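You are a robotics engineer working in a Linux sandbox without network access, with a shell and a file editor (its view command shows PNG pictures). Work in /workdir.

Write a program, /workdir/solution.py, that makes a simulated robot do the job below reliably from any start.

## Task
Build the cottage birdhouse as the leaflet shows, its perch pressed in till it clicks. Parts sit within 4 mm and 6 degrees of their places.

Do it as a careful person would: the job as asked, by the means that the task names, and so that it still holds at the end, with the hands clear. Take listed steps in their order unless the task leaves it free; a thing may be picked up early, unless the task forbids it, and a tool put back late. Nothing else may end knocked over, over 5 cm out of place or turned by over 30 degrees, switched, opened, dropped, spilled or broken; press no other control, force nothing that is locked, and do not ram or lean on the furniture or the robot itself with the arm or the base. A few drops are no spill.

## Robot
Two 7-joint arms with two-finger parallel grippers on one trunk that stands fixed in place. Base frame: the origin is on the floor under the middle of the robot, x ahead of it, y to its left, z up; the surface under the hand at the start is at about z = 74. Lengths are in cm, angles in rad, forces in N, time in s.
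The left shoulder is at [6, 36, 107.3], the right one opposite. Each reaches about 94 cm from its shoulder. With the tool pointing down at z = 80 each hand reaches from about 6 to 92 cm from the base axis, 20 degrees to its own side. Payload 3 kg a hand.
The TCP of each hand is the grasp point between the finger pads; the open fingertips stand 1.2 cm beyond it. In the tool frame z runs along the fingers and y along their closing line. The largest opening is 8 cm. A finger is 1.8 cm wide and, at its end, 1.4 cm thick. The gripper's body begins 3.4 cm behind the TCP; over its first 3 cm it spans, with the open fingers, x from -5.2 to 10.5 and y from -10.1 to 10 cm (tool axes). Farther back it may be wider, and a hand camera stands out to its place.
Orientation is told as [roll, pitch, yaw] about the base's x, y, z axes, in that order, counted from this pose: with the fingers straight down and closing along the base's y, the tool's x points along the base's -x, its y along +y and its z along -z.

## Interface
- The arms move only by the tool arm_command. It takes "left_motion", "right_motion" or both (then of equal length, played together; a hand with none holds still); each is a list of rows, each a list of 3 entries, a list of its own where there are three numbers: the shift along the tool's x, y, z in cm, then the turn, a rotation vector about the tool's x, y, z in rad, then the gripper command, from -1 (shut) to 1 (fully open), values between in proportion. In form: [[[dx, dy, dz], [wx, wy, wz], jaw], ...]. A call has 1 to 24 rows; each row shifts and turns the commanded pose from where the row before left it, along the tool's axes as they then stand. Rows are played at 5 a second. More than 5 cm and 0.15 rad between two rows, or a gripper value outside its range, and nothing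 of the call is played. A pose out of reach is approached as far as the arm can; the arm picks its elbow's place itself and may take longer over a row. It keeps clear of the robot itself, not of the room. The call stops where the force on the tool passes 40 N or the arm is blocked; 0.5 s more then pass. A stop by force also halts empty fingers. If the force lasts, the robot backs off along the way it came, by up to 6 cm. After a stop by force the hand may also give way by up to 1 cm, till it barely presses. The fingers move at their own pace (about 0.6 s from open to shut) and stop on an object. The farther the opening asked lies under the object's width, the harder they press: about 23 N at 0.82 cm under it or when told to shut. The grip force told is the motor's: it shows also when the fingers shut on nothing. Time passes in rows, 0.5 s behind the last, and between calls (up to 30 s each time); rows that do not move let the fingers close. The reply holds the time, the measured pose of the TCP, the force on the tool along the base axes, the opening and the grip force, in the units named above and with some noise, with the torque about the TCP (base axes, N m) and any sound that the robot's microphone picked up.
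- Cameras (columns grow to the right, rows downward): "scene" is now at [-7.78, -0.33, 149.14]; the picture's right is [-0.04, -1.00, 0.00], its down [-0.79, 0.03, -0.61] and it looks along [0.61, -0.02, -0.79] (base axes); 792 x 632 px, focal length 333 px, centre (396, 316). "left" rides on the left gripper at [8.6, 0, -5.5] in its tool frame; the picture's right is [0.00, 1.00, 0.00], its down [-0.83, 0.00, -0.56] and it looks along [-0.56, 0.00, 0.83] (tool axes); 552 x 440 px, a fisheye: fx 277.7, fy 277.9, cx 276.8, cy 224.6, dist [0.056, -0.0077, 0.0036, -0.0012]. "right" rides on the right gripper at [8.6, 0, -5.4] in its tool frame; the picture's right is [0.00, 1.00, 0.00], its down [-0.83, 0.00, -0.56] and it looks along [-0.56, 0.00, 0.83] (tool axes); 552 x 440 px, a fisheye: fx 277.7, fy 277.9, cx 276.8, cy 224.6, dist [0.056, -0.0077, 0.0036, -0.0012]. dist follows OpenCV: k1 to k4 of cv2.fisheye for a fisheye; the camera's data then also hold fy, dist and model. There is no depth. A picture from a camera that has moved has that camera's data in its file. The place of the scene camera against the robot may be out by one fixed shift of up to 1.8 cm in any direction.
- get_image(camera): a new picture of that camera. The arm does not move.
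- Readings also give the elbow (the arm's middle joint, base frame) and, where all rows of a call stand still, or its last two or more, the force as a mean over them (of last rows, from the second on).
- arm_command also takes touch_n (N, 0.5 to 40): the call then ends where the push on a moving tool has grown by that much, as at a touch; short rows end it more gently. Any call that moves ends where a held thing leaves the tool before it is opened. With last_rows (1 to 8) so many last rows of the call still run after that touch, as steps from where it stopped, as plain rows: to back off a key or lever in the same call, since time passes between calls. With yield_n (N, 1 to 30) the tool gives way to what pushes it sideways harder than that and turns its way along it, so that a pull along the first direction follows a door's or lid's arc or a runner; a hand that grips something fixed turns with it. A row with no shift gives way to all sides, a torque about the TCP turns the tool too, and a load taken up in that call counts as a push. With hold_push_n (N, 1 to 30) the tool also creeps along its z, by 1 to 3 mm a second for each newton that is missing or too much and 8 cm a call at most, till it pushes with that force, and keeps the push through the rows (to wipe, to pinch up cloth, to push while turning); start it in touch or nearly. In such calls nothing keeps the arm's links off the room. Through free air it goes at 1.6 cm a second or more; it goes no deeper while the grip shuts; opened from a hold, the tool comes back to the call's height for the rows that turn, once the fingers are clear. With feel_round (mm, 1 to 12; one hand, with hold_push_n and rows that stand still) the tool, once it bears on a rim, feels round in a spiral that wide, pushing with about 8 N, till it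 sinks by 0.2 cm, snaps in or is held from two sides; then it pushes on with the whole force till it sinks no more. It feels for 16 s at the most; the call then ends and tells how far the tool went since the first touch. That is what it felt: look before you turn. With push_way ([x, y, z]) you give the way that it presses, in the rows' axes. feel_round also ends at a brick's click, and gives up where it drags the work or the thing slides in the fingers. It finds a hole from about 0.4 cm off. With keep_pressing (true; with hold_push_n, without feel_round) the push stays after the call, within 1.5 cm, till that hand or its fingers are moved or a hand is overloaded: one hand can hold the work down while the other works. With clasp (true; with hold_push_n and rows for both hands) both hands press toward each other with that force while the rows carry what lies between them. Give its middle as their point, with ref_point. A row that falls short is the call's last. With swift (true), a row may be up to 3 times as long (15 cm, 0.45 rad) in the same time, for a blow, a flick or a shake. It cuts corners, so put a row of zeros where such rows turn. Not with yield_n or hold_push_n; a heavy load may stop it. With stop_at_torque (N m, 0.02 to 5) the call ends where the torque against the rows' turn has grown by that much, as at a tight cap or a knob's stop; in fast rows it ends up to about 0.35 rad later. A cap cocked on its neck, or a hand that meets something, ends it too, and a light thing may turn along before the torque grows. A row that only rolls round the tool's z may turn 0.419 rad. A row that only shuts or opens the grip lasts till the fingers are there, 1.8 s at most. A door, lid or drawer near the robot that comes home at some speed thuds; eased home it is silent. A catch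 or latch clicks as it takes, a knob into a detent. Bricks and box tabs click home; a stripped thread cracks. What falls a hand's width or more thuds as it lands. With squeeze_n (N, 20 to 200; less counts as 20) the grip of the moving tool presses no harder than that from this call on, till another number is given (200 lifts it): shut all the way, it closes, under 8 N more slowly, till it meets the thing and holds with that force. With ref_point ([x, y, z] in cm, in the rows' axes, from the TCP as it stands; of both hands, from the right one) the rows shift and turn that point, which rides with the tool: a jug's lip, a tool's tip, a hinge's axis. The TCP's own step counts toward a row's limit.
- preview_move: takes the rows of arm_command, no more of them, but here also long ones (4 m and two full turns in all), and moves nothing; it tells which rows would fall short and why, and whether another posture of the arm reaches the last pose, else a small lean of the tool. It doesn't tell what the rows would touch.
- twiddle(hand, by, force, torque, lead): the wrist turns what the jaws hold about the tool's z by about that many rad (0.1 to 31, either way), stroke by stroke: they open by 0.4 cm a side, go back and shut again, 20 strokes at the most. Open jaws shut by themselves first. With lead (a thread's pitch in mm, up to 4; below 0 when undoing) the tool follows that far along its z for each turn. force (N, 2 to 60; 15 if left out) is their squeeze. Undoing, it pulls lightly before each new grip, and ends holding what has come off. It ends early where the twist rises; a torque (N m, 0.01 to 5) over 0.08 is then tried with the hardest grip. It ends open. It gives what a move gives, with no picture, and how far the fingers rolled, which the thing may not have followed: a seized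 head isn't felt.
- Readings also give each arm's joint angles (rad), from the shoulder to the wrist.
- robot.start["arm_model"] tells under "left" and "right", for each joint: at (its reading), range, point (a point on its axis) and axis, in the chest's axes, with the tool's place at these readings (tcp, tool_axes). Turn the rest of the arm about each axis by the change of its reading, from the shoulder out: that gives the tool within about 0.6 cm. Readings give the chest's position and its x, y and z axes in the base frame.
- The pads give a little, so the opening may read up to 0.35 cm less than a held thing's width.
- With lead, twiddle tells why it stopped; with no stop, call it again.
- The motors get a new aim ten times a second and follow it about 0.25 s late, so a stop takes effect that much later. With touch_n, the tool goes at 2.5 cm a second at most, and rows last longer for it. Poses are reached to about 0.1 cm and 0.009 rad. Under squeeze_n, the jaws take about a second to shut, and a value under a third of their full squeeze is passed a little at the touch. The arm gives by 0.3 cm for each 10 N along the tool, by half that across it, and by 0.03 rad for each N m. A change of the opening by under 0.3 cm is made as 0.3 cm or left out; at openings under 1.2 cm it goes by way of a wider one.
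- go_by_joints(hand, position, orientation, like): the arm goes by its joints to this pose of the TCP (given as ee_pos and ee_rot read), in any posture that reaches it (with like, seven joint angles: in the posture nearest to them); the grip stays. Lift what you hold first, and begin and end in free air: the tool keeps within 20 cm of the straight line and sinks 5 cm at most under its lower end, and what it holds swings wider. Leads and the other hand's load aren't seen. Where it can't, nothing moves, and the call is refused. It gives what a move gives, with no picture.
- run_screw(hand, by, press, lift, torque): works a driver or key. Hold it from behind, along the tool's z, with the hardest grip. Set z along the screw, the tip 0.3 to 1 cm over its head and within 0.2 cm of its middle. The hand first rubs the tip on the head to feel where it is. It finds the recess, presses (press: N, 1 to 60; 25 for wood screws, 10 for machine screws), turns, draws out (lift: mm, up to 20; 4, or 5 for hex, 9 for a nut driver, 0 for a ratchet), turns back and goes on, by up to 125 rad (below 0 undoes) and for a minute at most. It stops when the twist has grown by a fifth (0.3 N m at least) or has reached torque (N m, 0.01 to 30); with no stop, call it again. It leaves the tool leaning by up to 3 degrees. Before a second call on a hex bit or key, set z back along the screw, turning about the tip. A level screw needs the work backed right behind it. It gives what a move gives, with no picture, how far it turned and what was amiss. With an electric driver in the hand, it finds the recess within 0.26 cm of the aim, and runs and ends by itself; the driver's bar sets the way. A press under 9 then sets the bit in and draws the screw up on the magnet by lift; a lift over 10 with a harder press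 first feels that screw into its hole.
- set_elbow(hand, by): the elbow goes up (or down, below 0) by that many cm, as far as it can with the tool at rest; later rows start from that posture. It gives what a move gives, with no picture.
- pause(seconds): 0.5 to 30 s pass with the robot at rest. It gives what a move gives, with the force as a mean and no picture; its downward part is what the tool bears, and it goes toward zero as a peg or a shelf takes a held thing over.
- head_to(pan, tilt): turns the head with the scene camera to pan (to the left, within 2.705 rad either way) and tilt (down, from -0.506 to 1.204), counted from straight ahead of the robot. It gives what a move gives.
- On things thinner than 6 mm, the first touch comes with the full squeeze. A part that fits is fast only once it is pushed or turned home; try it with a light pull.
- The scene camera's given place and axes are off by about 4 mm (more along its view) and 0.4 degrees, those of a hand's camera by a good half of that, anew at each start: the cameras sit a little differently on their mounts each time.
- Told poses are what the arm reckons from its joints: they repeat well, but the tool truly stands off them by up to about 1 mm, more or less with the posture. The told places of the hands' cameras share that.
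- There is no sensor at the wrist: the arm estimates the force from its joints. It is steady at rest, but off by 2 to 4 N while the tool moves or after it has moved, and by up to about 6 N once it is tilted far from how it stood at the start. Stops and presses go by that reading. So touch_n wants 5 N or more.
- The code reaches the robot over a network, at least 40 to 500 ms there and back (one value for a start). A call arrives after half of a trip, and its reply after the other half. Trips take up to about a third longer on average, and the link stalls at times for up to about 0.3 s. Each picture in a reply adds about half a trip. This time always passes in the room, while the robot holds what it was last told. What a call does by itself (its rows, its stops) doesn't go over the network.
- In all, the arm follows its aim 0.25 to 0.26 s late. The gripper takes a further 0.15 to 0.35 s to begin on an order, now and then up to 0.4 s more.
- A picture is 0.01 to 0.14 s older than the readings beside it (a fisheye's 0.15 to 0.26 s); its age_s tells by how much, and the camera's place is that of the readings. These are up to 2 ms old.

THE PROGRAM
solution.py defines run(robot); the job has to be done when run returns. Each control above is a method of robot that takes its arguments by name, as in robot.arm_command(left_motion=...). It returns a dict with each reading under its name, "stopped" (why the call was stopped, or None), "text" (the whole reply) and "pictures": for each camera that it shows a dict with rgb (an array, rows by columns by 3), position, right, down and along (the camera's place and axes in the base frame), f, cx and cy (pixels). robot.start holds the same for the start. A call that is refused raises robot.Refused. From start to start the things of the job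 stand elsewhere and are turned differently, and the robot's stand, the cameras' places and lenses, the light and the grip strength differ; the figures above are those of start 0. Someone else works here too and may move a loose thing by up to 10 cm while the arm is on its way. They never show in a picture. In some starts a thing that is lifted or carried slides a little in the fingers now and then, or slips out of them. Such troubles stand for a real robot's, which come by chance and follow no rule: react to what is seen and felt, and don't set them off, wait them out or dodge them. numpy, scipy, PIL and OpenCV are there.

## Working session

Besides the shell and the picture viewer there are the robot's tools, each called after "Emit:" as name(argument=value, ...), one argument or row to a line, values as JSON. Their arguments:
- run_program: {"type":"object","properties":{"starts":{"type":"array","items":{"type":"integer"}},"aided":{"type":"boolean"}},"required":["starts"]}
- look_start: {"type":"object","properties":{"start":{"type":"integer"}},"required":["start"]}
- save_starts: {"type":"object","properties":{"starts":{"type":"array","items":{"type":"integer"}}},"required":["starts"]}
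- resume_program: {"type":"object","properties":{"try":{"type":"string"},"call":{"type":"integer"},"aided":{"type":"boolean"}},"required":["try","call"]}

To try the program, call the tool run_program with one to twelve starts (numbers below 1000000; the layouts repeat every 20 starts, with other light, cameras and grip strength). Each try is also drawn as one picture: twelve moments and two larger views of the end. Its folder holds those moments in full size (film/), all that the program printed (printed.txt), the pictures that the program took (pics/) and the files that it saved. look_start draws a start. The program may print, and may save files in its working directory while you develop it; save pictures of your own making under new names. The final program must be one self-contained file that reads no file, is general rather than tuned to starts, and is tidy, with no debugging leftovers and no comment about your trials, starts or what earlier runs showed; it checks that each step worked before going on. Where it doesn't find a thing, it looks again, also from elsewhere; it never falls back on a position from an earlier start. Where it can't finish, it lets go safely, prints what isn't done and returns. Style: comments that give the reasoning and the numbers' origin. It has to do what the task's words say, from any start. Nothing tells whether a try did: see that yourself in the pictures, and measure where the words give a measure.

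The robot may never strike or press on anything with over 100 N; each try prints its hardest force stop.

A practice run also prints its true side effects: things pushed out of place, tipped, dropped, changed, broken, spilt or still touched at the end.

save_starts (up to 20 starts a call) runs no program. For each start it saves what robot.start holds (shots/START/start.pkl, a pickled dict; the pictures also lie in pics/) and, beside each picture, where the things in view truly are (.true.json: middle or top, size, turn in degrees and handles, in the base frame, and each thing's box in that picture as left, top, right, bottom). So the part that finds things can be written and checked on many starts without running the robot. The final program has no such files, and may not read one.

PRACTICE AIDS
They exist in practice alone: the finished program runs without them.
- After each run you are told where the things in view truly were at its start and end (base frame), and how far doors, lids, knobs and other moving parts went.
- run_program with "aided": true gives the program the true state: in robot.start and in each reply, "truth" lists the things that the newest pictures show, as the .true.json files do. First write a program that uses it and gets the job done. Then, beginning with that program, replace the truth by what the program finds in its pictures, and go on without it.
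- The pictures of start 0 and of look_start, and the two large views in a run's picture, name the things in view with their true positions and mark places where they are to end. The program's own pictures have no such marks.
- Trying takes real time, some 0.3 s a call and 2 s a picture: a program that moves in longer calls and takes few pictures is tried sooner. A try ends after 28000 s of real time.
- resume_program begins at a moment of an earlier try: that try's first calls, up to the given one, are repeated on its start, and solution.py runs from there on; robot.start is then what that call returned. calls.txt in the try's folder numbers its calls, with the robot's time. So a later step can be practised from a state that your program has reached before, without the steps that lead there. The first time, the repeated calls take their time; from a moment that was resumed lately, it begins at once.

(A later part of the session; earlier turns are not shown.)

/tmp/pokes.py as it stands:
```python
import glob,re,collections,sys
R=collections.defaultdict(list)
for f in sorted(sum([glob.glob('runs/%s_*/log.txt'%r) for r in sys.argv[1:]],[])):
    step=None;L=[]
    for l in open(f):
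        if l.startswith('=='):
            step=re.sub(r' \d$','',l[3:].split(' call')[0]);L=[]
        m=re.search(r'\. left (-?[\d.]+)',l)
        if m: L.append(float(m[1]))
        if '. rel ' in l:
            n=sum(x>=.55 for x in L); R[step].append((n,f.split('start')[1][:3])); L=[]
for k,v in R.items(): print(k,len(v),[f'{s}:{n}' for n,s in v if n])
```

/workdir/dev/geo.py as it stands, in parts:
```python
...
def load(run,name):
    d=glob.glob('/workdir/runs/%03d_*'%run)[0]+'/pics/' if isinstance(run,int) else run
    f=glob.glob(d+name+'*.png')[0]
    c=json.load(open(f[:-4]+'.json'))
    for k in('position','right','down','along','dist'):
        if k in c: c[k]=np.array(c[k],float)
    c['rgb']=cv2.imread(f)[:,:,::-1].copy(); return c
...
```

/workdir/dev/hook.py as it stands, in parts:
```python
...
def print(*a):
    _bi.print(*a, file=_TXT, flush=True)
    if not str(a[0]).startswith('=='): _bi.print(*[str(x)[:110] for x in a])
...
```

```bash
cd /workdir && for s in 260 244 251; do echo "== $s"; f=$(ls runs/034_start$s/log.txt runs/034_start$s/*/log.txt 2>/dev/null | head -1); grep -n -B7 -A10 "jaws missed" $f | cut -c1-200; done
```

```text
== 260
11-   . locate 12 base 1.0 0.94 [2.88 2.17] True
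12-   . width base 6.57 [-0.3  0.9  0.6] 42.1
13-   . locate 13 base 1.0 0.91 [2.83 2.01] True
14-== seed cake call 86 clock 98.8 198.7 cpu 43
15-   . plan seed cake right 3.0 1 [ 32.365 -14.065  76.85 ] -15 60
16-   . locate 14 seed cake 0.87 0.88 [2.63 2.23 2.63 2.23] True
17-   . width seed cake 0.0 [-0.3  1.3  1.6] 32.6
18:seed cake: the jaws missed the seed cake
19-== seed cake call 102 clock 200.6 233.7 cpu 43
20-   . plan seed cake right 3.2 1 [ 32.374 -13.906  76.851] 45 60
21-   . locate 15 seed cake 0.06 0.0 [0.04 0.06 0.04 0.06] False
22-   . seek seed cake [16, 17, 18] 0.91 0.86 (array([39. , -9. , 75.5]), array([ 0., -0.,  1.]), True)
23-   . plan seed cake right 3.0 1 [38.982 -8.952 76.879] -9 60
24-   . locate 19 seed cake 0.84 0.89 [2.63 2.25 2.61 2.24] True
25-   . width seed cake 2.88 [-1.1  0.5  1.3] 42.0
26-   . fit 20 | seed cake 0.79 -0.06 0.00 -0.03 r 0 0 0 | base 1.00 0.00 0.00 -0.02 r 0 0 0
27-   . fit 21 | seed cake 0.85 -0.06 -0.00 -0.03 r 0 0 0 | base 0.99 0.00 0.00 -0.02 r 0 0 0
28-   . line_up [ 0.009  0.009 -0.015] [-0.005 -0.002 -0.001]
== 244
13-   . locate 14 base 1.0 0.92 [2.85 2.85] True
14-   . width base 6.57 [1.4 1.4 1.2] 29.0
15-   . locate 15 base 1.0 0.92 [2.83 1.98] True
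16-== seed cake call 95 clock 91.9 198.6 cpu 38
17-   . plan seed cake right 4.3 1 [ 40.003 -34.913  76.85 ] -70 60
18-   . locate 16 seed cake 0.86 0.85 [2.56 2.4  2.56 2.39] True
19-   . width seed cake 0.0 [2.1 0.8 0.2] 23.1
20:seed cake: the jaws missed the seed cake
21-== seed cake call 109 clock 200.2 233.6 cpu 42
22-   . plan seed cake right 4.5 3 [ 40.    -34.842  76.85 ] -10 60
23-   . locate 17 seed cake 0.05 0.0 [0.02 0.05 0.02 0.05] False
24-   . seek seed cake [18, 19, 20, 21] 0.92 0.84 (array([ 39.3, -43.6,  75.5]), array([ 0., -0.,  1.]), True)
25-   . plan seed cake right 4.7 1 [ 39.277 -43.591  76.873] -65 60
26-   . locate 22 seed cake 0.87 0.87 [2.6  2.42 2.59 2.42] True
27-   . width seed cake 2.88 [1.3 0.6 1.3] 28.5
28-   . fit 23 | seed cake 0.83 -0.06 0.00 -0.04 r -1 -1 0 | base 1.00 0.00 -0.00 -0.06 r 0 0 0
29-   . fit 24 | seed cake 0.84 -0.07 0.00 -0.04 r 0 -1 0 | base 1.00 0.00 -0.00 -0.04 r 0 0 0
30-   . line_up [-0.034  0.01  -0.031] [-0.002 -0.002  0.004]
== 251
9-   . width base 6.57 [-1.8 -0.5  8.3] 40.7
10-   . call 61 arm_command stopped: stopped in row 10 (right hand): the force on the tool changed by as much as was asked; the commanded pose now lies on the row's line, as far along as the tool got 
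11-   . locate 12 base 1.0 0.92 [2.85 2.03] True
12-== seed cake call 65 clock 92.0 124.4 cpu 33
13-   . plan seed cake right 3.4 1 [ 48.05 -60.7   76.85] -18 60
14-   . locate 13 seed cake 0.89 0.88 [2.65 2.36 2.66 2.36] True
15-   . width seed cake 0.0 [-2.7 -0.6  2. ] 32.0
16:seed cake: the jaws missed the seed cake
17-== seed cake call 80 clock 125.8 155.1 cpu 33
18-   . plan seed cake right 3.4 1 [ 48.054 -60.648  76.852] 42 60
19-   . locate 14 seed cake 0.11 0.0 [0.11 0.1  0.11 0.1 ] False
20-   . seek seed cake [15, 16, 17, 18] 0.92 0.86 (array([ 54.5, -55.7,  75.5]), array([-0., -0.,  1.]), True)
21-   . plan seed cake right 2.6 1 [ 54.451 -55.74   76.895] -23 60
22-   . locate 19 seed cake 0.89 0.88 [2.66 2.37 2.66 2.37] True
23-   . width seed cake 2.87 [-1.8 -0.7  1.8] 41.0
24-   . fit 20 | seed cake 0.80 -0.05 -0.00 -0.04 r 1 0 0 | base 1.00 0.00 0.00 -0.00 r 0 -1 0
25-   . fit 21 | seed cake 0.81 -0.05 -0.01 -0.03 r 0 0 0 | base 1.00 0.00 -0.00 -0.00 r 0 -1 0
26-   . line_up [-0.019 -0.032 -0.012] [-0.002 -0.001  0.001]
```

```bash
cd /workdir && sed -n 1,12p runs/034_start251/log.txt | cut -c1-330; sed -n 52,63p runs/034_start251/calls.txt | cut -c1-260; python3 - <<'EOF'
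import pickle
c=pickle.load(open('/workdir/runs/034_start251/calls.pkl','rb'))
print(type(c),len(c),type(c[0]))
for k in range(53,62):
    print(k,str(c[k])[:600]); print()
EOF
```

```text
== survey call 0 clock 0.0 0.0 cpu 1
   . locate 2 base 1.0 0.97 [2.95 2.95] True
   . calib right [ 0.015 -0.342  0.     0.001 -0.     0.001  0.007 -0.27   0.006  0.002 -0.001 -0.001] [1. 1. 1. 1. 1. 1. 1.]
== base call 48 clock 11.2 79.5 cpu 26
   . site [53. -5.] -90 []
   . plan base right 1.6 0 [54.436 -8.601 76.248] 91 90
   . locate 11 base 1.0 0.93 [2.86 2.86] True
   . call 57 arm_command stopped: stopped in row 1 (right hand): the force on the tool passed its limit at 40 N (the readings are from after the stop); the commanded pose is now the measured one | []
   . width base 6.57 [-1.8 -0.5  8.3] 40.7
   . call 61 arm_command stopped: stopped in row 10 (right hand): the force on the tool changed by as much as was asked; the commanded pose now lies on the row's line, as far along as the tool got | []
   . locate 12 base 1.0 0.92 [2.85 2.03] True
== seed cake call 65 clock 92.0 124.4 cpu 33
52 105.1 s pause
53 105.2 s get_image
54 107.4 s arm_command
55 108.3 s arm_command
56 111.6 s arm_command
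57 112.6 s arm_command
58 114.4 s arm_command
59 115.4 s arm_command
60 117.0 s arm_command
61 119.5 s arm_command
62 121.3 s arm_command
63 123.3 s arm_command
<class 'list'> 526 <class 'tuple'>
53 (69, 'arm_command', {'right_motion': [[[-0.0, -0.0, -0.0], [-0.0, 0.0, -0.0], 0.8999999999999999], [[-0.0, -0.0, -0.0], [-0.0, 0.0, -0.0], 0.8999999999999999]]}, {'stopped': None, 'text': "clock: 132.4\nleft_ee_pos: [47.0, 45.98, 109.92]\nleft_ee_rot: [-0.004, 0.386, -0.262]\nleft_force: [1.7, -3.3, 0.4]\nleft_mean force: [1.42, -3.39, 0.37]\nleft_wrist_torque: [0.4, 0.19, -0.18]\nleft_grip_width: 7.99\nleft_grip_force: 0.1\nleft_joint angles: [-0.04, -0.182, -0.119, 2.159, -0.171, 1.522, -0.374]\nleft_elbow: [8.32, 37.1, 139.91]\nright_ee_pos: [47.11, -45.94, 110.02]\nright_ee_rot: [0.0, 0.38

54 (70, 'go_by_joints', {'hand': 'right', 'position': [47.0, -46.0, 110.0], 'orientation': [2.7755575615628914e-17, 0.3839724354387528, 0.26179938779914946], 'like': [-1.3111014939576326, -0.38959581939668664, 1.0298472959961926, 2.162273846801217, 0.10868081644801925, 1.5091293827304013, -0.6559653790092294]}, {'stopped': None, 'text': 'clock: 135.7\nleft_ee_pos: [47.0, 45.98, 109.91]\nleft_ee_rot: [-0.004, 0.386, -0.262]\nleft_force: [1.5, -2.8, 0.1]\nleft_wrist_torque: [0.39, 0.26, -0.08]\nleft_grip_width: 7.99\nleft_grip_force: 0.1\nleft_joint angles: [-0.04, -0.182, -0.117, 2.159, -0.171, 1.

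55 (71, 'arm_command', {'right_motion': [[[-0.16, -0.54, 0.67], [-0.0079, -0.0144, 0.0201], 0.1499999999999999], [[-0.37, -1.27, 1.56], [-0.0174, -0.0336, 0.0472], 0.1499999999999999], [[-0.54, -1.83, 2.21], [-0.0221, -0.048, 0.0685], 0.1499999999999999], [[-0.56, -1.84, 2.2], [-0.0188, -0.0479, 0.0695], 0.1499999999999999], [[-0.59, -1.84, 2.2], [-0.0154, -0.048, 0.0703], 0.1499999999999999], [[-0.61, -1.84, 2.19], [-0.0121, -0.048, 0.071], 0.1499999999999999], [[-0.63, -1.81, 2.2], [-0.0086, -0.048, 0.0714], 0.1499999999999999], [[-0.66, -1.79, 2.22], [-0.0052, -0.0479, 0.0718], 0.1499999999999

56 (72, 'arm_command', {'right_motion': [[[0.0, -0.0, 0.8], [0.0, -0.0, 0.0], 0.1499999999999999], [[0.0, -0.0, 1.87], [0.0, -0.0, 0.0], 0.1499999999999999], [[0.0, -0.0, 2.66], [0.0, -0.0, 0.0], 0.1499999999999999], [[0.0, -0.0, 1.6], [0.0, -0.0, 0.0], 0.1499999999999999], [[0.0, -0.0, 0.81], [0.0, -0.0, 0.0], 0.1499999999999999], [[0.0, -0.0, 0.26], [0.0, -0.0, 0.0], 0.1499999999999999]]}, {'stopped': None, 'text': "clock: 140.2\nleft_ee_pos: [47.0, 45.98, 109.92]\nleft_ee_rot: [-0.004, 0.386, -0.262]\nleft_force: [-0.5, -0.5, 0.7]\nleft_wrist_torque: [0.09, 0.08, -0.02]\nleft_grip_width: 7.99\

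57 (73, 'pause', {'seconds': 0.5}, {'stopped': None, 'text': 'clock: 141.3\nleft_ee_pos: [47.0, 45.98, 109.91]\nleft_ee_rot: [-0.004, 0.386, -0.262]\nleft_force: [-0.5, -0.4, 0.8]\nleft_mean force: [-0.49, -0.39, 0.68]\nleft_wrist_torque: [0.09, 0.06, -0.02]\nleft_grip_width: 7.99\nleft_grip_force: 0.0\nleft_joint angles: [-0.04, -0.182, -0.117, 2.159, -0.171, 1.522, -0.374]\nleft_elbow: [8.32, 37.1, 139.91]\nright_ee_pos: [48.08, -60.63, 83.88]\nright_ee_rot: [-0.004, -0.002, -0.312]\nright_force: [-1.4, 1.0, 2.0]\nright_mean force: [-1.34, 1.01, 1.84]\nright_wrist_torque: [-0.14, -0.02, -0.06]\

58 (75, 'arm_command', {'right_motion': [[[0.0, 0.0, 0.2], [0.0, -0.0, 0.0035], 0.1499999999999999], [[0.0, 0.02, 0.47], [0.0, -0.0, 0.0082], 0.1499999999999999], [[0.01, 0.01, 0.66], [0.0, -0.0, 0.0116], 0.1499999999999999], [[0.0, 0.01, 0.4], [0.0, -0.0, 0.0071], 0.1499999999999999], [[0.0, 0.01, 0.2], [0.0, -0.0, 0.0035], 0.1499999999999999], [[0.0, -0.0, 0.07], [0.0, -0.0, 0.0011], 0.1499999999999999]], 'touch_n': 10}, {'stopped': None, 'text': "clock: 143.5\nleft_ee_pos: [47.0, 45.98, 109.91]\nleft_ee_rot: [-0.004, 0.386, -0.262]\nleft_force: [0.7, -1.0, 0.7]\nleft_wrist_torque: [0.18, 0.17,

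59 (76, 'arm_command', {'right_motion': [[[0.0, -0.0, -0.0], [0.0, -0.0, -0.035], 0.1499999999999999], [[0.0, -0.0, -0.0], [0.0, -0.0, 0.0], 0.1499999999999999]]}, {'stopped': None, 'text': "clock: 144.5\nleft_ee_pos: [47.0, 45.98, 109.91]\nleft_ee_rot: [-0.004, 0.386, -0.262]\nleft_force: [0.6, -1.0, 0.9]\nleft_wrist_torque: [0.18, 0.16, 0.01]\nleft_grip_width: 7.99\nleft_grip_force: 0.0\nleft_joint angles: [-0.04, -0.182, -0.117, 2.159, -0.171, 1.522, -0.374]\nleft_elbow: [8.32, 37.1, 139.91]\nright_ee_pos: [48.04, -60.63, 81.83]\nright_ee_rot: [-0.003, 0.0, -0.317]\nright_force: [-1.5, -1.3, 0

60 (77, 'arm_command', {'right_motion': [[[0.0, -0.0, 0.17], [0.0, -0.0, 0.0], 0.1499999999999999], [[0.0, -0.0, 0.39], [0.0, -0.0, 0.0], 0.1499999999999999], [[0.0, -0.0, 0.55], [0.0, -0.0, 0.0], 0.1499999999999999], [[0.0, -0.0, 0.56], [0.0, -0.0, 0.0], 0.1499999999999999], [[0.0, -0.0, 0.55], [0.0, -0.0, 0.0], 0.1499999999999999], [[0.0, -0.0, 0.56], [0.0, -0.0, 0.0], 0.1499999999999999], [[0.0, -0.0, 0.55], [0.0, -0.0, 0.0], 0.1499999999999999], [[0.0, -0.0, 0.56], [0.0, -0.0, 0.0], 0.1499999999999999], [[0.0, -0.0, 0.55], [0.0, -0.0, 0.0], 0.1499999999999999], [[0.0, -0.0, 0.34], [0.0, -0.0,

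61 (78, 'arm_command', {'right_motion': [[[-0.0, 0.0, 0.0], [0.0, 0.0, 0.0], -1.0], [[-0.0, 0.0, 0.0], [0.0, 0.0, 0.0], -1.0], [[-0.0, 0.0, 0.0], [0.0, 0.0, 0.0], -1.0], [[-0.0, 0.0, 0.0], [0.0, 0.0, 0.0], -1.0]]}, {'stopped': None, 'text': "clock: 149.7\nleft_ee_pos: [47.0, 45.98, 109.92]\nleft_ee_rot: [-0.004, 0.386, -0.262]\nleft_force: [1.2, -1.3, 0.7]\nleft_mean force: [1.16, -1.29, 0.52]\nleft_wrist_torque: [0.22, 0.25, -0.07]\nleft_grip_width: 7.99\nleft_grip_force: 0.1\nleft_joint angles: [-0.04, -0.182, -0.117, 2.159, -0.171, 1.522, -0.374]\nleft_elbow: [8.32, 37.1, 139.91]\nright_ee_pos
```

```bash
cd /workdir && grep -n -A22 "== finch" runs/034_start249/log.txt | grep -v " fit " | cut -c1-220 | head -40; echo; grep -n -A14 "== finch" runs/034_start245/log.txt | grep -v " fit " | cut -c1-220 | head -24; python3 /tmp/pokes.py 034
```

```text
249:== finch call 537 clock 978.1 1030.4 cpu 86
250-   . plan finch right 1.1 0 [ 77.669 -47.722  76.682] -6 0
251-   . locate 80 finch 0.41 0.84 [1.89 1.66 1.58 1.85 2.08 2.07 1.68 1.86] False
252-   . seek finch [81, 82, 83] 0.84 0.94 (array([ 79.1, -47.7,  74.9]), array([-0.,  1.,  0.]), True)
253-finch: there is no way to take the finch
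254:== finch call 557 clock 1033.5 1074.5 cpu 93
255-   . plan finch right 3.6 0 [ 78.519 -48.821  75.607] -121 150
256-   . locate 84 finch 0.93 0.97 [2.86 1.93 1.91 2.17 2.86 1.9  1.93 2.17] True
257-   . width finch 4.68 [ 1.9  0.8 -1.3] 42.1
262-   . line_up [ 0.032  0.012 -0.046] [ 0.01  -0.006 -0.002]
263-   . call 583 arm_command stopped: stopped in row 9 (right hand): the force on the tool changed by as much as was asked; the commanded pose now lies on the row's line, as far along as the tool got | []
264-   . left 1.16 [ 0.6  0.2 -0.1]
265-   . slid [0.7  0.72 0.69] [-0.    0.01  0.15] [ 0.03 -0.    0.02]
268-   . line_up [ 0.152 -0.059  0.061] [ 0.009 -0.006  0.001]
271-   . line_up [-0.002 -0.049  0.044] [ 0.009 -0.006  0.001]
272-   . call 591 arm_command stopped: stopped in row 20 (right hand): the force on the tool changed by as much as was asked; the commanded pose now lies on the row's line, as far along as the tool got | []
273-   . left -0.18 [-0.3  1.1  0.7]
274-   . rel [-0.001  0.07  -0.125]

263:== finch call 566 clock 1130.9 1188.3 cpu 79
264-   . plan finch right 2.4 0 [ 55.594 -50.008  75.6  ] -8 150
265-   . locate 83 finch 0.84 0.96 [2.76 1.88 1.93 2.16 2.76 1.87 1.93 2.16] True
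266-   . width finch 0.0 [-1.1  1.2  4.3] 30.5
267-finch: the jaws missed the finch
268:== finch call 579 clock 1191.7 1218.9 cpu 80
269-   . plan finch right 5.4 0 [ 55.463 -50.014  75.597] -8 150
270-   . locate 84 finch 0.43 0.0 [0.37 0.36 0.43 0.34 0.37 0.36 0.43 0.34] False
271-   . seek finch [85, 86, 87, 88] 0.89 0.95 (array([ 45.8, -50.8,  74.9]), array([0., 1., 0.]), True)
272-   . plan finch right 2.1 0 [ 47.002 -50.76   75.642] -3 150
273-   . locate 89 finch 0.85 0.96 [2.77 1.93 1.92 2.16 2.77 1.94 1.9  2.15] True
274-   . width finch 4.72 [-0.3  2.2  2.9] 39.0
277-   . slid [0.58 0.58 0.58] [ 0.22  0.   -0.23] [ 0.01 -0.    0.05]
280-   . line_up [-0.389  0.083  0.097] [-0.003  0.004  0.006]
281-   . slid [0.61 0.67 0.62] [-0.32  0.04  0.18] [-0.01  0.01  0.01]
seed cake 12 []
nest plug 12 ['252:2']
corner post 48 ['243:11', '244:2', '245:2', '246:2', '247:1', '252:1']
gable wall 12 []
window wall 24 []
entrance wall 12 ['247:4']
picket fence 24 ['249:1', '252:5', '252:3']
roof 12 []
finch 12 ['244:10', '248:1', '249:1', '250:6']
```

```bash
cd /workdir && python3 - <<'EOF'
import pickle,re
c=pickle.load(open('/workdir/runs/034_start251/calls.pkl','rb'))
for n,name,args,rep in c:
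    if 54<=n<=62:
        t=rep['text']; print(n,name,len(args.get('right_motion',[])),args.get('touch_n'),[l for l in t.split('\n') if re.match('right_(ee_pos|force|grip|wrist)|heard',l)], (rep['stopped'] or '')[:60])
EOF
grep -n -A60 "== finch" runs/034_start244/log.txt | grep  "left \|line_up\|rel\|slid" | cut -c1-120 | head -50; echo; grep -n -A400 "== corner post" runs/034_start243/log.txt | grep  " left \|rel\|slid\|== " | cut -c1-120 | head -40
```

```text
54 arm_command 6 10 ['right_ee_pos: [54.44, -8.6, 81.22]', 'right_force: [-1.8, -0.8, 0.5]', 'right_wrist_torque: [0.1, -0.27, -0.02]', 'right_grip_width: 7.99', 'right_grip_force: 0.0'] 
55 arm_command 2 None ['right_ee_pos: [54.44, -8.61, 81.21]', 'right_force: [-1.5, -0.4, 0.6]', 'right_wrist_torque: [0.0, -0.18, 0.01]', 'right_grip_width: 7.99', 'right_grip_force: 0.1'] 
56 arm_command 12 8 ['right_ee_pos: [54.41, -8.53, 76.25]', 'right_force: [-1.7, -1.5, 3.0]', 'right_wrist_torque: [0.11, -0.12, 0.05]', 'right_grip_width: 7.99', 'right_grip_force: 0.2'] 
57 arm_command 4 None ['right_ee_pos: [54.37, -8.55, 76.25]', 'right_force: [-1.8, -0.5, 8.3]', 'right_wrist_torque: [-0.12, 0.89, 0.14]', 'right_grip_width: 6.57', 'right_grip_force: 40.7'] stopped in row 1 (right hand): the force on the tool passed 
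58 arm_command 5 None ['right_ee_pos: [54.38, -8.59, 77.21]', 'right_force: [-1.9, -2.2, -5.3]', 'right_wrist_torque: [0.12, 0.09, -0.07]', 'right_grip_width: 6.55', 'right_grip_force: 40.6'] 
59 arm_command 2 None ['right_ee_pos: [54.4, -8.52, 77.77]', 'right_force: [-1.1, -0.8, -5.2]', 'right_wrist_torque: [-0.03, 0.15, -0.01]', 'right_grip_width: 6.55', 'right_grip_force: 41.0'] 
60 arm_command 5 None ['right_ee_pos: [49.94, -5.0, 77.73]', 'right_force: [0.1, -0.9, -5.0]', 'right_wrist_torque: [0.06, 0.24, 0.02]', 'right_grip_width: 6.55', 'right_grip_force: 41.5'] 
61 arm_command 11 7 ['right_ee_pos: [49.97, -5.01, 76.46]', 'right_force: [-3.8, 0.3, -4.5]', 'right_wrist_torque: [-0.08, -0.18, 0.19]', 'right_grip_width: 6.55', 'right_grip_force: 40.7'] stopped in row 10 (right hand): the force on the tool change
62 arm_command 4 None ['right_ee_pos: [49.98, -4.99, 76.44]', 'right_force: [-1.0, -0.2, 0.8]', 'right_wrist_torque: [0.02, -0.07, 0.12]', 'right_grip_width: 7.55', 'right_grip_force: 0.2'] 
290-   . slid [0.55 0.48 0.6 ] [-0.01  0.05 -0.03] [ 0.01 -0.    0.06]
295-   . line_up [-0.119  0.21  -0.01 ] [ 0.016 -0.001  0.   ]
298-   . line_up [0.016 0.055 0.   ] [ 0.01  -0.003  0.   ]
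300-   . left 1.26 [1.4 1.6 1.1]
303-   . line_up [0.031 0.042 0.019] [ 0.009 -0.003 -0.001]
305-   . left 1.27 [0.8 2.  1.1]
308-   . line_up [ 0.166 -0.075  0.004] [ 0.011 -0.005  0.001]
311-   . line_up [0.062 0.016 0.012] [ 0.003  0.003 -0.002]
313-   . left 1.21 [1.5 2.5 0.9]
316-   . line_up [-0.356  0.168 -0.052] [ 0.005  0.003 -0.002]
319-   . line_up [-0.054  0.05   0.064] [-0.001  0.009 -0.016]
322-   . line_up [ 0.02  -0.085 -0.042] [-0.006 -0.004 -0.001]
324-   . left 1.22 [0.7 0.7 1.4]
327-   . line_up [ 0.111 -0.188 -0.008] [-0.    -0.011  0.007]
330-   . line_up [-0.022 -0.018 -0.008] [0.002 0.001 0.001]
332-   . left 1.22 [0.6 1.5 1.6]
335-   . line_up [0.119 0.138 0.007] [0.003 0.001 0.   ]
338-   . line_up [0.023 0.021 0.009] [0.002 0.001 0.001]
340-   . left 1.25 [0.4 0.8 0.8]
343-   . line_up [ 0.053 -0.225 -0.006] [ 0.004 -0.     0.001]
346-   . line_up [ 0.057 -0.    -0.006] [ 0.004 -0.001 -0.   ]

40:== corner post 1 call 146 clock 243.6 292.3 cpu 44
44-   . calib left [-0.127 -0.073 -0.025  0.001 -0.001  0.001  0.122 -0.161  0.258 -0.001 -0.001 -0.002] [1.   1.   1.  
45-   . plan corner post left 1.6 0 [46.477 33.884 85.2  ] -17 -90
54-   . left -0.13 [ 0.5 -1.5  4.4]
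55-   . rel [-0.009  0.101 -0.107]
59:== corner post 2 call 205 clock 394.4 301.5 cpu 48
60-   . plan corner post left 1.2 0 [51.895 32.36  85.172] -17 -90
70-   . left -0.17 [ 0.4 -0.6  1.1]
71-   . rel [-0.048  0.066 -0.135]
75:== corner post 3 call 232 clock 442.0 396.0 cpu 50
76-   . plan corner post left 0.8 0 [57.445 30.695 85.175] -17 -90
86-   . left -0.1 [0.9 1.8 0.9]
87-   . rel [ 0.012  0.044 -0.097]
91:== corner post 4 call 259 clock 489.3 443.7 cpu 53
92-   . plan corner post left 0.8 0 [62.997 29.014 85.196] -17 -90
102-   . left 1.36 [0.2 1.  1.5]
106-   . left 1.38 [-0.3  0.6  0.5]
110-   . left 1.36 [ 0.6  0.6 -0.9]
116-   . left 1.23 [ 0.   2.  -1.5]
120-   . left 1.41 [ 0.7  1.3 -0.4]
126-   . left 1.32 [ 1.   1.4 -0.3]
132-   . left 1.38 [ 1.   0.3 -0.1]
138-   . left 1.29 [ 1.   0.2 -0.6]
144-   . left 1.23 [-0.5 -0.1 -1.3]
150-   . left 1.31 [ 0.3 -0.4  0.2]
156-   . left 1.35 [0.  0.2 0. ]
162-   . left 0.02 [0.9 0.4 0.4]
163-   . rel [-0.022 -0.124  0.057]
167-== gable wall call 364 clock 621.9 491.1 cpu 65
168-   . plan gable wall left 1.8 0 [64.622 11.13  88.9  ] -104 -90
180-   . left -0.01 [0.2 0.2 1.2]
181-   . rel [ 0.027  0.059 -0.021]
185-== window wall 1 call 395 clock 681.1 623.8 cpu 68
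186-   . plan window wall left 2.0 0 [46.886 15.473 84.441] -104 -180
198-   . left 0.0 [0.1 0.8 0.6]
199-   . rel [-0.04   0.006 -0.018]
203-== window wall 2 call 426 clock 742.1 683.2 cpu 71
204-   . plan window wall left 10.7 0 [52.219 11.894 85.686] -104 -180
216-   . left -0.03 [1.6 0.  0.6]
217-   . rel [ 0.031  0.018 -0.031]
```

```bash
cd /workdir && sed -n '75,112p' runs/034_start243/log.txt | grep -v "arm_command stopped" | cut -c1-150; cat src/30_vision.py
```

```text
== corner post 3 call 232 clock 442.0 396.0 cpu 50
   . plan corner post left 0.8 0 [57.445 30.695 85.175] -17 -90
   . fit 38 | rack of the posts 1.00 -0.02 0.03 -0.00 r 0 0 0
   . fit 38 | rack of the posts 1.00 -0.02 0.03 -0.00 r 0 0 0
   . fit 38 | rack of the posts 1.00 -0.02 0.00 -0.01 r 0 0 0 | corner post 0.99 -0.01 0.00 -0.00 r 0 0 0 | corner post 0.98 -0.01 -0.00 -0.00 r -4 0 
   . locate 38 corner post 0.99 0.74 [2.29 2.29] True
   . width corner post 2.19 [0.9 0.8 1. ] 41.9
   . fit 39 | corner post 0.90 -0.05 0.01 0.00 r 0 -4 0 | base 1.00 0.00 0.00 0.00 r 0 0 0
   . fit 40 | corner post 0.92 -0.06 0.02 -0.00 r 0 -4 0 | base 1.00 0.00 -0.00 0.01 r 0 0 0
   . line_up [-0.008 -0.094  0.077] [-0.     0.     0.004]
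   . left -0.1 [0.9 1.8 0.9]
   . rel [ 0.012  0.044 -0.097]
   . fit 41 | base 1.00 0.01 -0.00 -0.07 r -1 0 0
   . fit 41 | base 1.00 -0.01 -0.02 0.00 r 0 0 0 | corner post 0.98 -0.05 0.01 -0.01 r 0 0 -9
   . locate 41 corner post 0.99 0.93 [2.53] True
== corner post 4 call 259 clock 489.3 443.7 cpu 53
   . plan corner post left 0.8 0 [62.997 29.014 85.196] -17 -90
   . fit 42 | rack of the posts 1.00 -0.04 -0.00 -0.00 r 0 0 0
   . fit 42 | rack of the posts 1.00 -0.04 -0.00 -0.00 r 0 0 0
   . fit 42 | rack of the posts 1.00 -0.00 0.00 -0.01 r 0 0 0 | corner post 0.92 -0.00 -0.00 -0.00 r -1 0 0
   . locate 42 corner post 0.94 0.81 [2.14 2.14] True
   . width corner post 2.19 [1.  0.7 1.6] 42.0
   . fit 43 | corner post 0.80 0.03 0.01 0.06 r 0 0 0 | base 1.00 0.00 0.00 0.00 r 0 0 0
   . fit 44 | corner post 0.76 0.02 0.01 0.06 r 0 -1 0 | base 1.00 0.00 -0.00 -0.00 r 0 0 0
   . line_up [ 0.013 -0.016  0.014] [-0.006  0.002 -0.002]
   . left 1.36 [0.2 1.  1.5]
   . fit 45 | corner post 0.77 0.02 0.02 0.06 r 0 -1 0 | base 1.00 0.00 -0.00 0.00 r 0 0 0
   . line_up [ 0.015 -0.029  0.03 ] [-0.006  0.002 -0.002]
   . left 1.38 [-0.3  0.6  0.5]
   . fit 46 | corner post 0.78 0.02 0.02 0.06 r 0 -1 0 | base 1.00 0.00 0.00 0.01 r 0 0 0
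   . line_up [ 0.012 -0.115  0.001] [-0.006  0.002 -0.002]
   . left 1.36 [ 0.6  0.6 -0.9]
   . fit 47 | corner post 0.80 -0.00 0.02 0.05 r 1 -6 1 | base 1.00 0.00 -0.00 0.00 r 0 0 0
   . line_up [0.025 0.243 0.024] [-0.001  0.001 -0.002]

# ------------------------------------------------------------------------------------------------------- pictures

class View:
    """One picture with its camera."""

    def __init__(self, picture):
        self.rgb = picture['rgb'].astype(np.float32)
        self.light = (self.rgb / self.rgb.mean()) ** 2.2           # only in linear light does blur leave edges in place
        self.focal = np.array([picture['f'], picture.get('fy', picture['f'])])
        self.centre = np.array([picture['cx'], picture['cy']]) - 0.5   # told from the first pixel's corner
        self.dist = picture['dist'] if picture.get('model') == 'fisheye' else None
        self.pose = frame(picture['position'], [picture[k] for k in ('right', 'down', 'along')])
        self.screens = []                    # (shape, pose) of what rides with the camera and blocks its view
        self.arm = self.tool = self.search = None
        self.channels = {}

    def pixels(self, points):
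        """Where points, given in the camera's frame, fall in the picture."""
        xy, z = points[..., :2], points[..., 2:]
        if self.dist is None:
            return self.centre + self.focal * xy / np.maximum(z, 1e-3)
        r = np.linalg.norm(xy, axis=-1, keepdims=True) + 1e-9
        angle = np.minimum(np.arctan2(r, z), 1.5)
        return self.centre + self.focal * xy / r * angle * np.polyval([*self.dist[::-1], 1.0], angle ** 2)

    def project(self, points):
        return self.pixels(carry(inv(self.pose), points))

    def sight(self, uv):
        """The direction, in the room, in which a pixel looks."""
        xy = (uv - self.centre) / self.focal
        if self.dist is not None:
            r = angle = np.linalg.norm(xy) + 1e-9
            for _ in range(5):
                angle = r / np.polyval([*self.dist[::-1], 1.0], angle ** 2)
            xy = xy / r * np.tan(min(angle, 1.5))
        return self.pose[:3, :3] @ unit(np.array([*xy, 1.0]))

    def shows(self, uv, margin=3):
        """Which pixels lie in the picture? A fisheye's corners are black beyond 1.07 rad from its axis."""
        size = np.array(self.rgb.shape[1::-1])
        inside = ((uv >= margin) & (uv < size - 1 - margin)).all(axis=-1)
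        if self.dist is not None:
            inside &= np.linalg.norm((uv - self.centre) / self.focal, axis=-1) < 1.1
        return inside

    def channel(self, name):
        if name not in self.channels:
            mixes = {'R': (1, 0, 0), 'G': (0, 1, 0), 'white': (0, 0, 1), 'blue': (-1, 0, 1), 'yellow': (0.5, 0.5, -0.4),
                     'red': (0.6, -1.2, 0), 'warm': (1, -1, 0), 'unblue': (0, 0, -1), 'grey': (0.3, 0.4, 0.3),
                     'dark': (-0.15, -0.2, -0.15)}
            self.channels[name] = self.light @ np.array(mixes[name], np.float32)
        return self.channels[name]


def sample(image, uv):
    """The image's values at a two-dimensional array of pixel places."""
    uv = uv.astype(np.float32)
    return cv2.remap(image, uv[..., 0], uv[..., 1], cv2.INTER_CUBIC, borderMode=cv2.BORDER_REPLICATE)


class Sighting:
    """The edge points of a shape that a view should show, and where the picture has edges near them."""

    def __init__(self, view, shape, in_camera, screens, creases):
        eye = inv(in_camera)[:3, 3]
        sight = eye - shape.points
        sight /= np.linalg.norm(sight, axis=1, keepdims=True)
        facing1, facing2 = (sight * shape.face1).sum(axis=1), (sight * shape.face2).sum(axis=1)
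        is_mark = shape.mark != 0
        outline = (facing1 > 0) != (facing2 > 0)
        crease = (np.minimum(facing1, facing2) > 0.15) & ((shape.face1 * shape.face2).sum(axis=1) < 0.7)
        use = np.where(is_mark, facing1 > 0.2, outline | (crease & creases))
        use &= np.abs((sight * shape.tangent).sum(axis=1)) < 0.97
        uv = view.pixels(carry(in_camera, shape.points))
        use &= view.shows(uv) & (carry(in_camera, shape.points)[:, 2] > 1)
        k = np.flatnonzero(use)
        k = k[~shape.hides(eye, shape.points[k] + 0.03 * sight[k], -0.005)]
        for other, pose in screens:
            to_other = inv(pose) @ view.pose @ in_camera
            k = k[~other.hides(carry(to_other, eye), carry(to_other, shape.points[k]), 0.2)]
        self.view, self.points, self.tones = view, shape.points[k], shape.tones[k]
        self.k = k  #dbg
        ahead = view.pixels(carry(in_camera, self.points + 0.01 * shape.tangent[k])) - uv[k]
        ahead /= np.linalg.norm(ahead, axis=1, keepdims=True)
        outward = np.where(is_mark[k, None], shape.face2[k], shape.face1[k] + shape.face2[k])
        outward = view.pixels(carry(in_camera, self.points + 0.01 * outward)) - uv[k]
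        self.normal = ahead[:, ::-1] * [1, -1]
        self.normal *= np.where((self.normal * outward).sum(axis=1) < 0, -1, 1)[:, None]
        self.sign = np.where(is_mark, shape.mark, outline)[k]      # 0: either side may be the brighter
        self.uv = uv[k]
        # Misses are counted in pixels, but the models are good to 0.4 mm only, which close by is more than one.
        self.grain = np.maximum(0.04 * view.focal[0] / np.linalg.norm(self.points - eye, axis=1), 1.0)[:, None]

    def search(self, reach):
        """Takes for each point the best edge within `reach` pixels across it: strong, near and the right way round."""
        if not len(self.points):
            self.found, self.weight, self.seen = np.zeros(0, bool), np.zeros(0), self.uv
            return
        t = np.arange(-reach - 1.5, reach + 1.51, 0.5)
        line = self.uv[:, None] + t[:, None] * (self.grain * self.normal)[:, None]
        beside = self.normal[:, None, ::-1] * [1, -1]
        drop = np.zeros((len(line), len(t) - 4))
        for tones in np.unique(self.tones):
            for signed in (True, False):
                k = np.flatnonzero((self.tones == tones) & ((self.sign != 0) == signed))
                for tone in (tones.split() if signed else ['G']) if len(k) else ():
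                    profile = np.mean([sample(self.view.channel(tone), line[k] + s * beside[k]) for s in (-1, 0, 1)], axis=0)
                    change = profile[:, :-4] - profile[:, 4:]
                    drop[k] = np.maximum(drop[k], change * self.sign[k, None] if signed else np.abs(change))
        # A step is judged as the eye and the grain see it, against the brightness round it.
        drop /= 2.2 * np.maximum(sample(self.view.channel('grey'), line).mean(axis=1, keepdims=True), 0.05) ** 0.55
        t, left, middle, right = t[3:-3], drop[:, :-2], drop[:, 1:-1], drop[:, 2:]
        merit = np.minimum(middle, 0.25) * np.exp(-0.5 * (t / reach) ** 2) * ((middle >= left) & (middle > right))
        rows, best = np.arange(len(merit)), merit.argmax(axis=1)
        left, middle, right = left[rows, best], middle[rows, best], right[rows, best]
        offset = t[best] + 0.25 * (right - left) / np.maximum(2 * middle - left - right, 1e-6)
        self.found = merit[rows, best] > 0.025                     # the grain makes steps of about 0.02
        self.weight = self.found * np.clip(middle / 0.15, 0, 1) * np.where(self.sign == 0, 0.5, 1.0)
        self.seen = self.uv + np.where(self.found, offset, 0.0)[:, None] * self.grain * self.normal

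    def misses(self, in_camera):
        return ((self.view.pixels(carry(in_camera, self.points)) - self.seen) * self.normal / self.grain).sum(axis=1)

    def support(self, misses):
        """The share of the edges that the picture bears out to a pixel. A long thing can slide along itself and still
        match most of its points, so each direction counts about alike, however few points it has."""
        weight = 1 / (((self.normal @ self.normal.T) ** 8).sum(axis=1) + 15)
        return np.sum(weight * self.found * (np.abs(misses) < 1.0)) / max(weight.sum(), 1e-9) * min(len(weight) / 20, 1)


def align(subjects, place, spread, reaches=(8, 5, 3, 2, 2), creases=True):
    """Moves models till their edges lie on the pictures' edges.

    `subjects` lists (view, shape, screens); place(x) gives each shape's pose in its camera for the unknowns x, whose
    likely sizes are `spread`. Returns x and, for each subject, the share of its edge points that the picture bears out.
    """
    # Blur and glare make a thing look a little larger or smaller than it is. That is one more unknown for each.
    n, spread = len(spread), np.r_[spread, [0.4] * len(subjects)]
    x = np.zeros(len(spread))
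    for reach in reaches:
        sightings = [Sighting(view, shape, T, screens, creases and reach <= 2)
                     for (view, shape, screens), T in zip(subjects, place(x[:n]))]
        if sum(len(s.points) for s in sightings) < 8:
            return x[:n], np.zeros(len(subjects))
        for s in sightings:
            s.search(reach)
        weight = np.concatenate([s.weight for s in sightings])

        def misses(x):
            return np.concatenate([s.misses(T) + grown * s.sign for s, T, grown in zip(sightings, place(x[:n]), x[n:])])

        miss, start = misses(x), x.copy()
        J = np.column_stack([(misses(x + 1e-4 * e) - miss) / 1e-4 for e in np.eye(len(x))])
        for scale in (0.6, 0.4, 0.25, 0.2, 0.2):
            w = weight / (1 + ((miss + J @ (x - start)) / (scale * reach)) ** 2) ** 2
            # Neighbouring points share their errors, so each counts as if it were good to a whole pixel only.
            x = np.linalg.solve(J.T @ (w[:, None] * J) + np.diag(spread ** -2.0), J.T @ (w * (J @ start - miss)))
    _DBG['align'] = sightings, place(x[:n]), J, w; _DBG['x'] = x  #dbg
    split = np.split(misses(x), np.cumsum([len(s.points) for s in sightings]))
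    return x[:n], np.array([s.support(miss) for s, miss in zip(sightings, split)])
```

```bash
cd /workdir && cat src/40_find.py; cat build.sh
```

```text
# -------------------------------------------------------------------------------------------------- finding things

# Each colour as ranges of log(red / green), log(blue / green) and log(green), all counted from the table's brown. That
# takes out the light's and the camera's cast. The ranges lie round what the parts show, with room for shade.
COLOURS = {'table': ((-0.16, 0.16), (-0.2, 0.2), (-1.0, 0.7)), 'green': ((-1.3, -0.65), (-0.45, 0.25), (-0.4, 3)),
           'blue': ((-1.4, -0.65), (0.42, 1.4), (-0.4, 3)), 'white': ((-0.66, -0.18), (0.06, 0.8), (0.2, 3)),
           'red': ((0.6, 2.0), (0.1, 1.3), (-2, 1)), 'yellow': ((-0.45, 0.25), (-2.5, -0.65), (-0.3, 3)),
           'seed': ((-0.5, -0.18), (-0.45, 0.17), (0.95, 3)), 'wood': ((-0.13, 0.25), (-0.65, -0.12), (0.2, 1.4)),
           'cork': ((-0.1, 0.33), (-0.85, -0.16), (-1.5, 1.3)),
           'rack': ((-0.08, 0.3), (-0.7, -0.17), (-0.7, 1.4)), 'peat': ((-0.32, -0.03), (0.09, 0.45), (-1.3, -0.15))}


def likeness(logs, colour):
    """For each pixel, from 0 to 1, how well it agrees with a colour."""
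    low, high = np.array(COLOURS[colour], np.float32).T
    return np.clip(0.5 + np.minimum(logs - low, high - logs) / np.float32([0.1, 0.12, 0.3]), 0, 1).min(axis=-1)


class Search:
    """Seeks things in one view by their colours and silhouettes."""

    def __init__(self, view, table=None):
        self.view, self.bounds, self.maps = view, table, {}
        light = cv2.GaussianBlur(view.light, (0, 0), 0.8) + 0.01
        logs = np.log(light / light[..., 1:2])[..., [0, 2, 1]]
        logs[..., 2] = np.log(light[..., 1])
        # The table's brown is the commonest one straight ahead; then its slow changes over the picture are followed.
        uv = view.project(np.mgrid[40:90, -50:50, TABLE:TABLE + 1].reshape(3, -1).T)
        ahead = logs[tuple(uv[view.shows(uv)].astype(int).T[::-1])]
        brown = ahead[(ahead[:, 0] > 0.3) & (ahead[:, 0] < 1.3) & (ahead[:, 1] < -0.3)]
        logs -= np.median(brown, axis=0) if len(brown) else 0
        self.bare = likeness(logs, 'table')
        self.logs = logs - cv2.blur(logs * self.bare[..., None], (61, 61)) / (cv2.blur(self.bare, (61, 61))[..., None] + 0.02)
        self.open = np.ones(logs.shape[:2], np.uint8)              # the pixels that nothing else accounts for
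        if table is not None:
            rim = carry(shift(*table.mean(axis=0), TABLE), np.column_stack([
                rectangle(*(np.array(TABLE_SIZE) + 3)), np.zeros(4)]))
            rim = np.vstack([along(a, b, 2.0) for a, b in zip(rim, np.roll(rim, -1, axis=0))])
            self.open = cv2.fillPoly(self.open * 0, [view.project(rim).astype(np.int32)], 1)
        self.field = self.open

    def reopen(self, known, anywhere):
        """Leaves the table to the search, or the whole picture, but for what the hand and the known things hide.
        These are given as (shape, pose)."""
        self.open = self.field | anywhere
        for shape, pose in self.view.screens + known:
            self.cover(shape, pose)

    def like(self, colour):
        if colour not in self.maps:
            self.maps[colour] = likeness(self.logs, colour)
        return self.maps[colour]

    def table(self):
        """The table's nearest right and farthest left corner: where a rectangle of its size is most like it."""
        grid = np.stack(np.meshgrid(np.arange(10, 125.0), np.arange(-90, 90.0), [TABLE], indexing='ij'), axis=-1)[:, :, 0]
        like = sample(self.bare, self.view.project(grid)) - 0.3
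        fits = cv2.matchTemplate(like, np.ones(TABLE_SIZE, np.float32), cv2.TM_CCORR)
        corner = grid[np.unravel_index(fits.argmax(), fits.shape)][:2]
        return np.array([corner, corner + TABLE_SIZE])

    def paint(self, image, outlines, value, origin=(0, 0)):
        for uv in outlines:
            cv2.fillConvexPoly(image, cv2.convexHull(np.int32(16 * (uv - origin))), value, cv2.LINE_8, 4)

    def cover(self, shape, pose):
        """Takes a known thing out of the search. Its edges are drawn piece by piece, as a fisheye bends them."""
        free = np.ones_like(self.open)
        for solid in shape.solids:
            points = solid.corners[solid.hull.simplices]
            points = np.concatenate([points, (points + np.roll(points, 1, axis=1)) / 2], axis=1)
            self.paint(free, self.view.project(carry(pose, points)), 0)
        self.open &= cv2.erode(free, np.ones((5, 5), np.uint8))

    def overlap(self, shape, pose):
        """From 0 to 1, how well each of the shape's colours fills its silhouette and keeps within it. A second colour
        lies on top of the first, so it counts as far as the shape is seen from above."""
        above = np.clip((unit(carry(inv(pose), self.view.pose[:3, 3]) - shape.middle)[2] - 0.1) / 0.3, 0, 1)
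        patches = shape.patches if above else shape.patches[:1]
        outlines = [[self.view.project(carry(pose, s)) for s in solids] for _, solids in patches]
        uv = np.vstack([uv for patch in outlines for uv in patch])
        band = int(np.clip(0.15 * np.ptp(uv, axis=0).max(), 3, 8))
        low = np.maximum(uv.min(axis=0) - band, 0).astype(int)
        high = np.minimum(uv.max(axis=0) + band + 1, self.open.shape[::-1]).astype(int)
        if (high - low < 2 * band).any():
            return 0.0
        window = np.s_[low[1]:high[1], low[0]:high[0]]
        labels, shares, weights = np.zeros_like(self.open[window]), [], np.array([1, above][:len(patches)])
        for k, patch in enumerate(outlines):
            self.paint(labels, patch, k + 1, low)
        for k, (colour, _) in enumerate(patches):
            inside, like = np.uint8(labels == k + 1), self.like(colour)[window] * self.open[window]
            near = cv2.dilate(inside, np.ones((2 * band + 1, 2 * band + 1), np.uint8))
            area = (inside * (0.4 + 0.6 * self.open[window])).sum()            # what is hidden counts a little against
            shares.append(2 * (like * inside).sum() / (area + (like * near).sum() + 1))
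        return np.prod(np.power(shares, weights / weights.sum()))

    def seeds(self, shape, rest):
        """Places to start from, under the thickest clusters of each of the shape's colours: (place, pose about it)."""
        size = 0.4 * shape.radius * self.view.focal[0] / (1.2 * (self.view.pose[2, 3] - TABLE))
        for colour, solids in shape.patches:
            middle = carry(rest, np.vstack(solids).mean(axis=0))
            dense = cv2.GaussianBlur(self.like(colour) * self.open, (0, 0), np.clip(size, 1.5, 20))
            rows, columns = np.nonzero((dense == cv2.dilate(dense, np.ones((7, 7)))) & (dense > 0.03))
            for k in np.argsort(-dense[rows, columns])[:4]:
                sight = self.view.sight(np.array([columns[k], rows[k]]))
                if sight[2] < -0.2:
                    point = self.view.pose[:3, 3] + sight * (middle[2] - self.view.pose[2, 3]) / sight[2]
                    yield point, shift(*-middle) @ rest

    def sharpen(self, shape, pose):
        """Fits the edges of a shape that lies on the table, and of what stands in it. Returns support and pose."""
        parts, middle = [(shape, np.eye(4))] + shape.stock, carry(pose, shape.middle)

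        def moved(x):
            return about(middle, flat(x[0], x[1], 0, x[2])) @ pose

        subjects = [(self.view, part, self.view.screens + [(other, pose @ U) for other, U in parts if U is not T])
                    for part, T in parts]
        x, support = align(subjects, lambda x: [inv(self.view.pose) @ moved(x) @ T for _, T in parts],
                           [0.5, 0.5, 0.1], (4, 3, 2))
        return support.mean(), moved(x)


def agreement(shape, searches, place, rest):
    """How well the shape's silhouettes agree with all the views, from 0 to 1."""
    if shape is LEAFLET and np.abs(wrap(yaw_of(place) - shape.yaws)).min() > 10 * DEG:
        return 0.0
    if searches[0].bounds is not None and not within(carry(place @ rest, shape.corners)[:, :2], searches[0].bounds, -3):
        return 0.0
    return np.sqrt(np.mean([search.overlap(shape, place @ rest) ** 2 for search in searches]))


def climb(shape, searches, place, rest, freedoms):
    """Moves `place` along and about some of its six axes to where the agreement peaks: (agreement, place, rest)."""
    best, axes = agreement(shape, searches, place, rest), np.diag([1.0] * 3 + [1 / shape.radius] * 3)[list(freedoms)]
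    # The longest stride is about the pitch of a rack, where the agreement has false peaks.
    for stride in np.array([0.45, 0.16, 0.08, 0.04, 0.45, 0.08, 0.04, 0.02]) * max(shape.radius, 4):
        for _ in range(6):
            better, moved = max(((agreement(shape, searches, place @ step(d), rest), place @ step(d))
                                 for d in stride * np.vstack([axes, -axes])), key=lambda m: m[0])
            if better <= best:
                break
            best, place = better, moved
    return best, place, rest


def candidates(shape, searches, rests, count):
    """Where the shape may lie in one of these ways, the likeliest first: (agreement, place, pose about that place)."""
    starts = []
    for point, rest in (seed for search in searches for rest in rests for seed in search.seeds(shape, rest)):
        tries = [flat(*point, yaw) for yaw in (shape.yaws if abs(rest[2, 2]) > 0.99 else np.arange(0, 360, 15) * DEG)]
        starts += sorted(((agreement(shape, searches, place, rest), place, rest) for place in tries),
                         key=lambda t: -t[0])[:3]
    return sorted((climb(shape, searches, place, rest, (0, 1, 5))
                   for best, place, rest in sorted(starts, key=lambda t: -t[0])[:count] if best), key=lambda t: -t[0])


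def find(shape, searches):
    """The pose in which the shape, lying as it was laid out, best matches all the views; None if it matches none well."""
    for _, place, rest in candidates(shape, searches, shape.rests, 10)[:1]:
        search = max(searches, key=lambda s: s.overlap(shape, place @ rest))
        overlap = search.overlap(shape, place @ rest)
        if overlap < 0.45 or shape is LEAFLET:
            return place @ rest if overlap >= 0.45 else None
        # Some silhouettes hardly change with a quarter or half turn, as the base's and the perch's. The edges decide.
        tries = [place @ T @ rest for T in QUARTER_TURNS if search.overlap(shape, place @ T @ rest) > 0.8 * overlap]
        return max((search.sharpen(shape, T) for T in tries), key=lambda t: t[0])[1]
    return None


def find_fallen(shape, searches):
    """Poses in which a shape may have come to rest after a fall: for each of its sides the best at which it lies on
    the table, the best on the base or a rack, and the one that it reaches from there if it is free to lean."""
    found = [best for rest in shape.rests + shape.falls for height in (0, BLOCK)
             for best in candidates(shape, searches, [raised(rest, height)], 3)[:1]]
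    found = sorted(found, key=lambda t: -t[0])[:5]
    found += [climb(shape, searches, place, rest, range(6)) for _, place, rest in found]
    return [place @ rest for best, place, rest in found if best > 0.75 * max(f[0] for f in found)]
#!/bin/bash
# build.sh            -> clean solution.py;  build.sh FILE... -> solution.py with dev hook and extra files
cd /workdir; if [ $# -eq 0 ]; then cat src/*.py | grep -v '#dbg' > solution.py; else cat src/*.py dev/hook.py "$@" > solution.py; fi
python3 -m py_compile solution.py && echo built; date
```

```bash
cd /workdir && ./build.sh && wc -l solution.py && grep -n "_DBG\|dbg\|truth\|open(\|pickle\|TODO" solution.py; awk 'length>125{print FILENAME":"NR": "length}' solution.py; python3 -m pyflakes solution.py 2>&1 | head; python3 - <<'EOF'
import ast,collections,re
src=open('/workdir/solution.py').read(); tree=ast.parse(src)
words=collections.Counter(re.findall(r'[A-Za-z_]\w*','\n'.join(l.split('#')[0] for l in src.split('\n'))))
names=set()
for n in ast.walk(tree):
    if isinstance(n,(ast.FunctionDef,ast.ClassDef)): names.add(n.name)
    elif isinstance(n,ast.Name) and isinstance(n.ctx,ast.Store): names.add(n.id)
    elif isinstance(n,ast.Attribute) and isinstance(n.ctx,ast.Store): names.add(n.attr)
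    elif isinstance(n,ast.arg): names.add(n.arg)
print('once:',[n for n in names if words[n]<2])
for f in ast.walk(tree):
    if isinstance(f,ast.FunctionDef):
        loads={n.id for n in ast.walk(f) if isinstance(n,ast.Name) and isinstance(n.ctx,ast.Load)}
        st={n.id for n in ast.walk(f) if isinstance(n,ast.Name) and isinstance(n.ctx,ast.Store)}|{a.arg for a in f.args.args}
        u=st-loads-{'_','self'}
        if u: print('unused in',f.name,u)
print(collections.Counter(len(l)//5*5 for l in src.split('\n') if len(l)>115))
EOF
```

```text
built
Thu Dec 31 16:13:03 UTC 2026
2080 solution.py
721:    def reopen(self, known, anywhere):
1247:            view.search.reopen([(thing.shape, thing.pose) for thing in known], anywhere)
solution.py:712: 126
solution.py:1233: 140
solution.py:1485: 129
solution.py:1543: 126
solution.py:1562: 128
solution.py:1564: 126
solution.py:1624: 130
python3.13: No module named pyflakes
once: []
Counter({115: 88, 120: 49, 125: 8, 140: 1, 130: 1})
```

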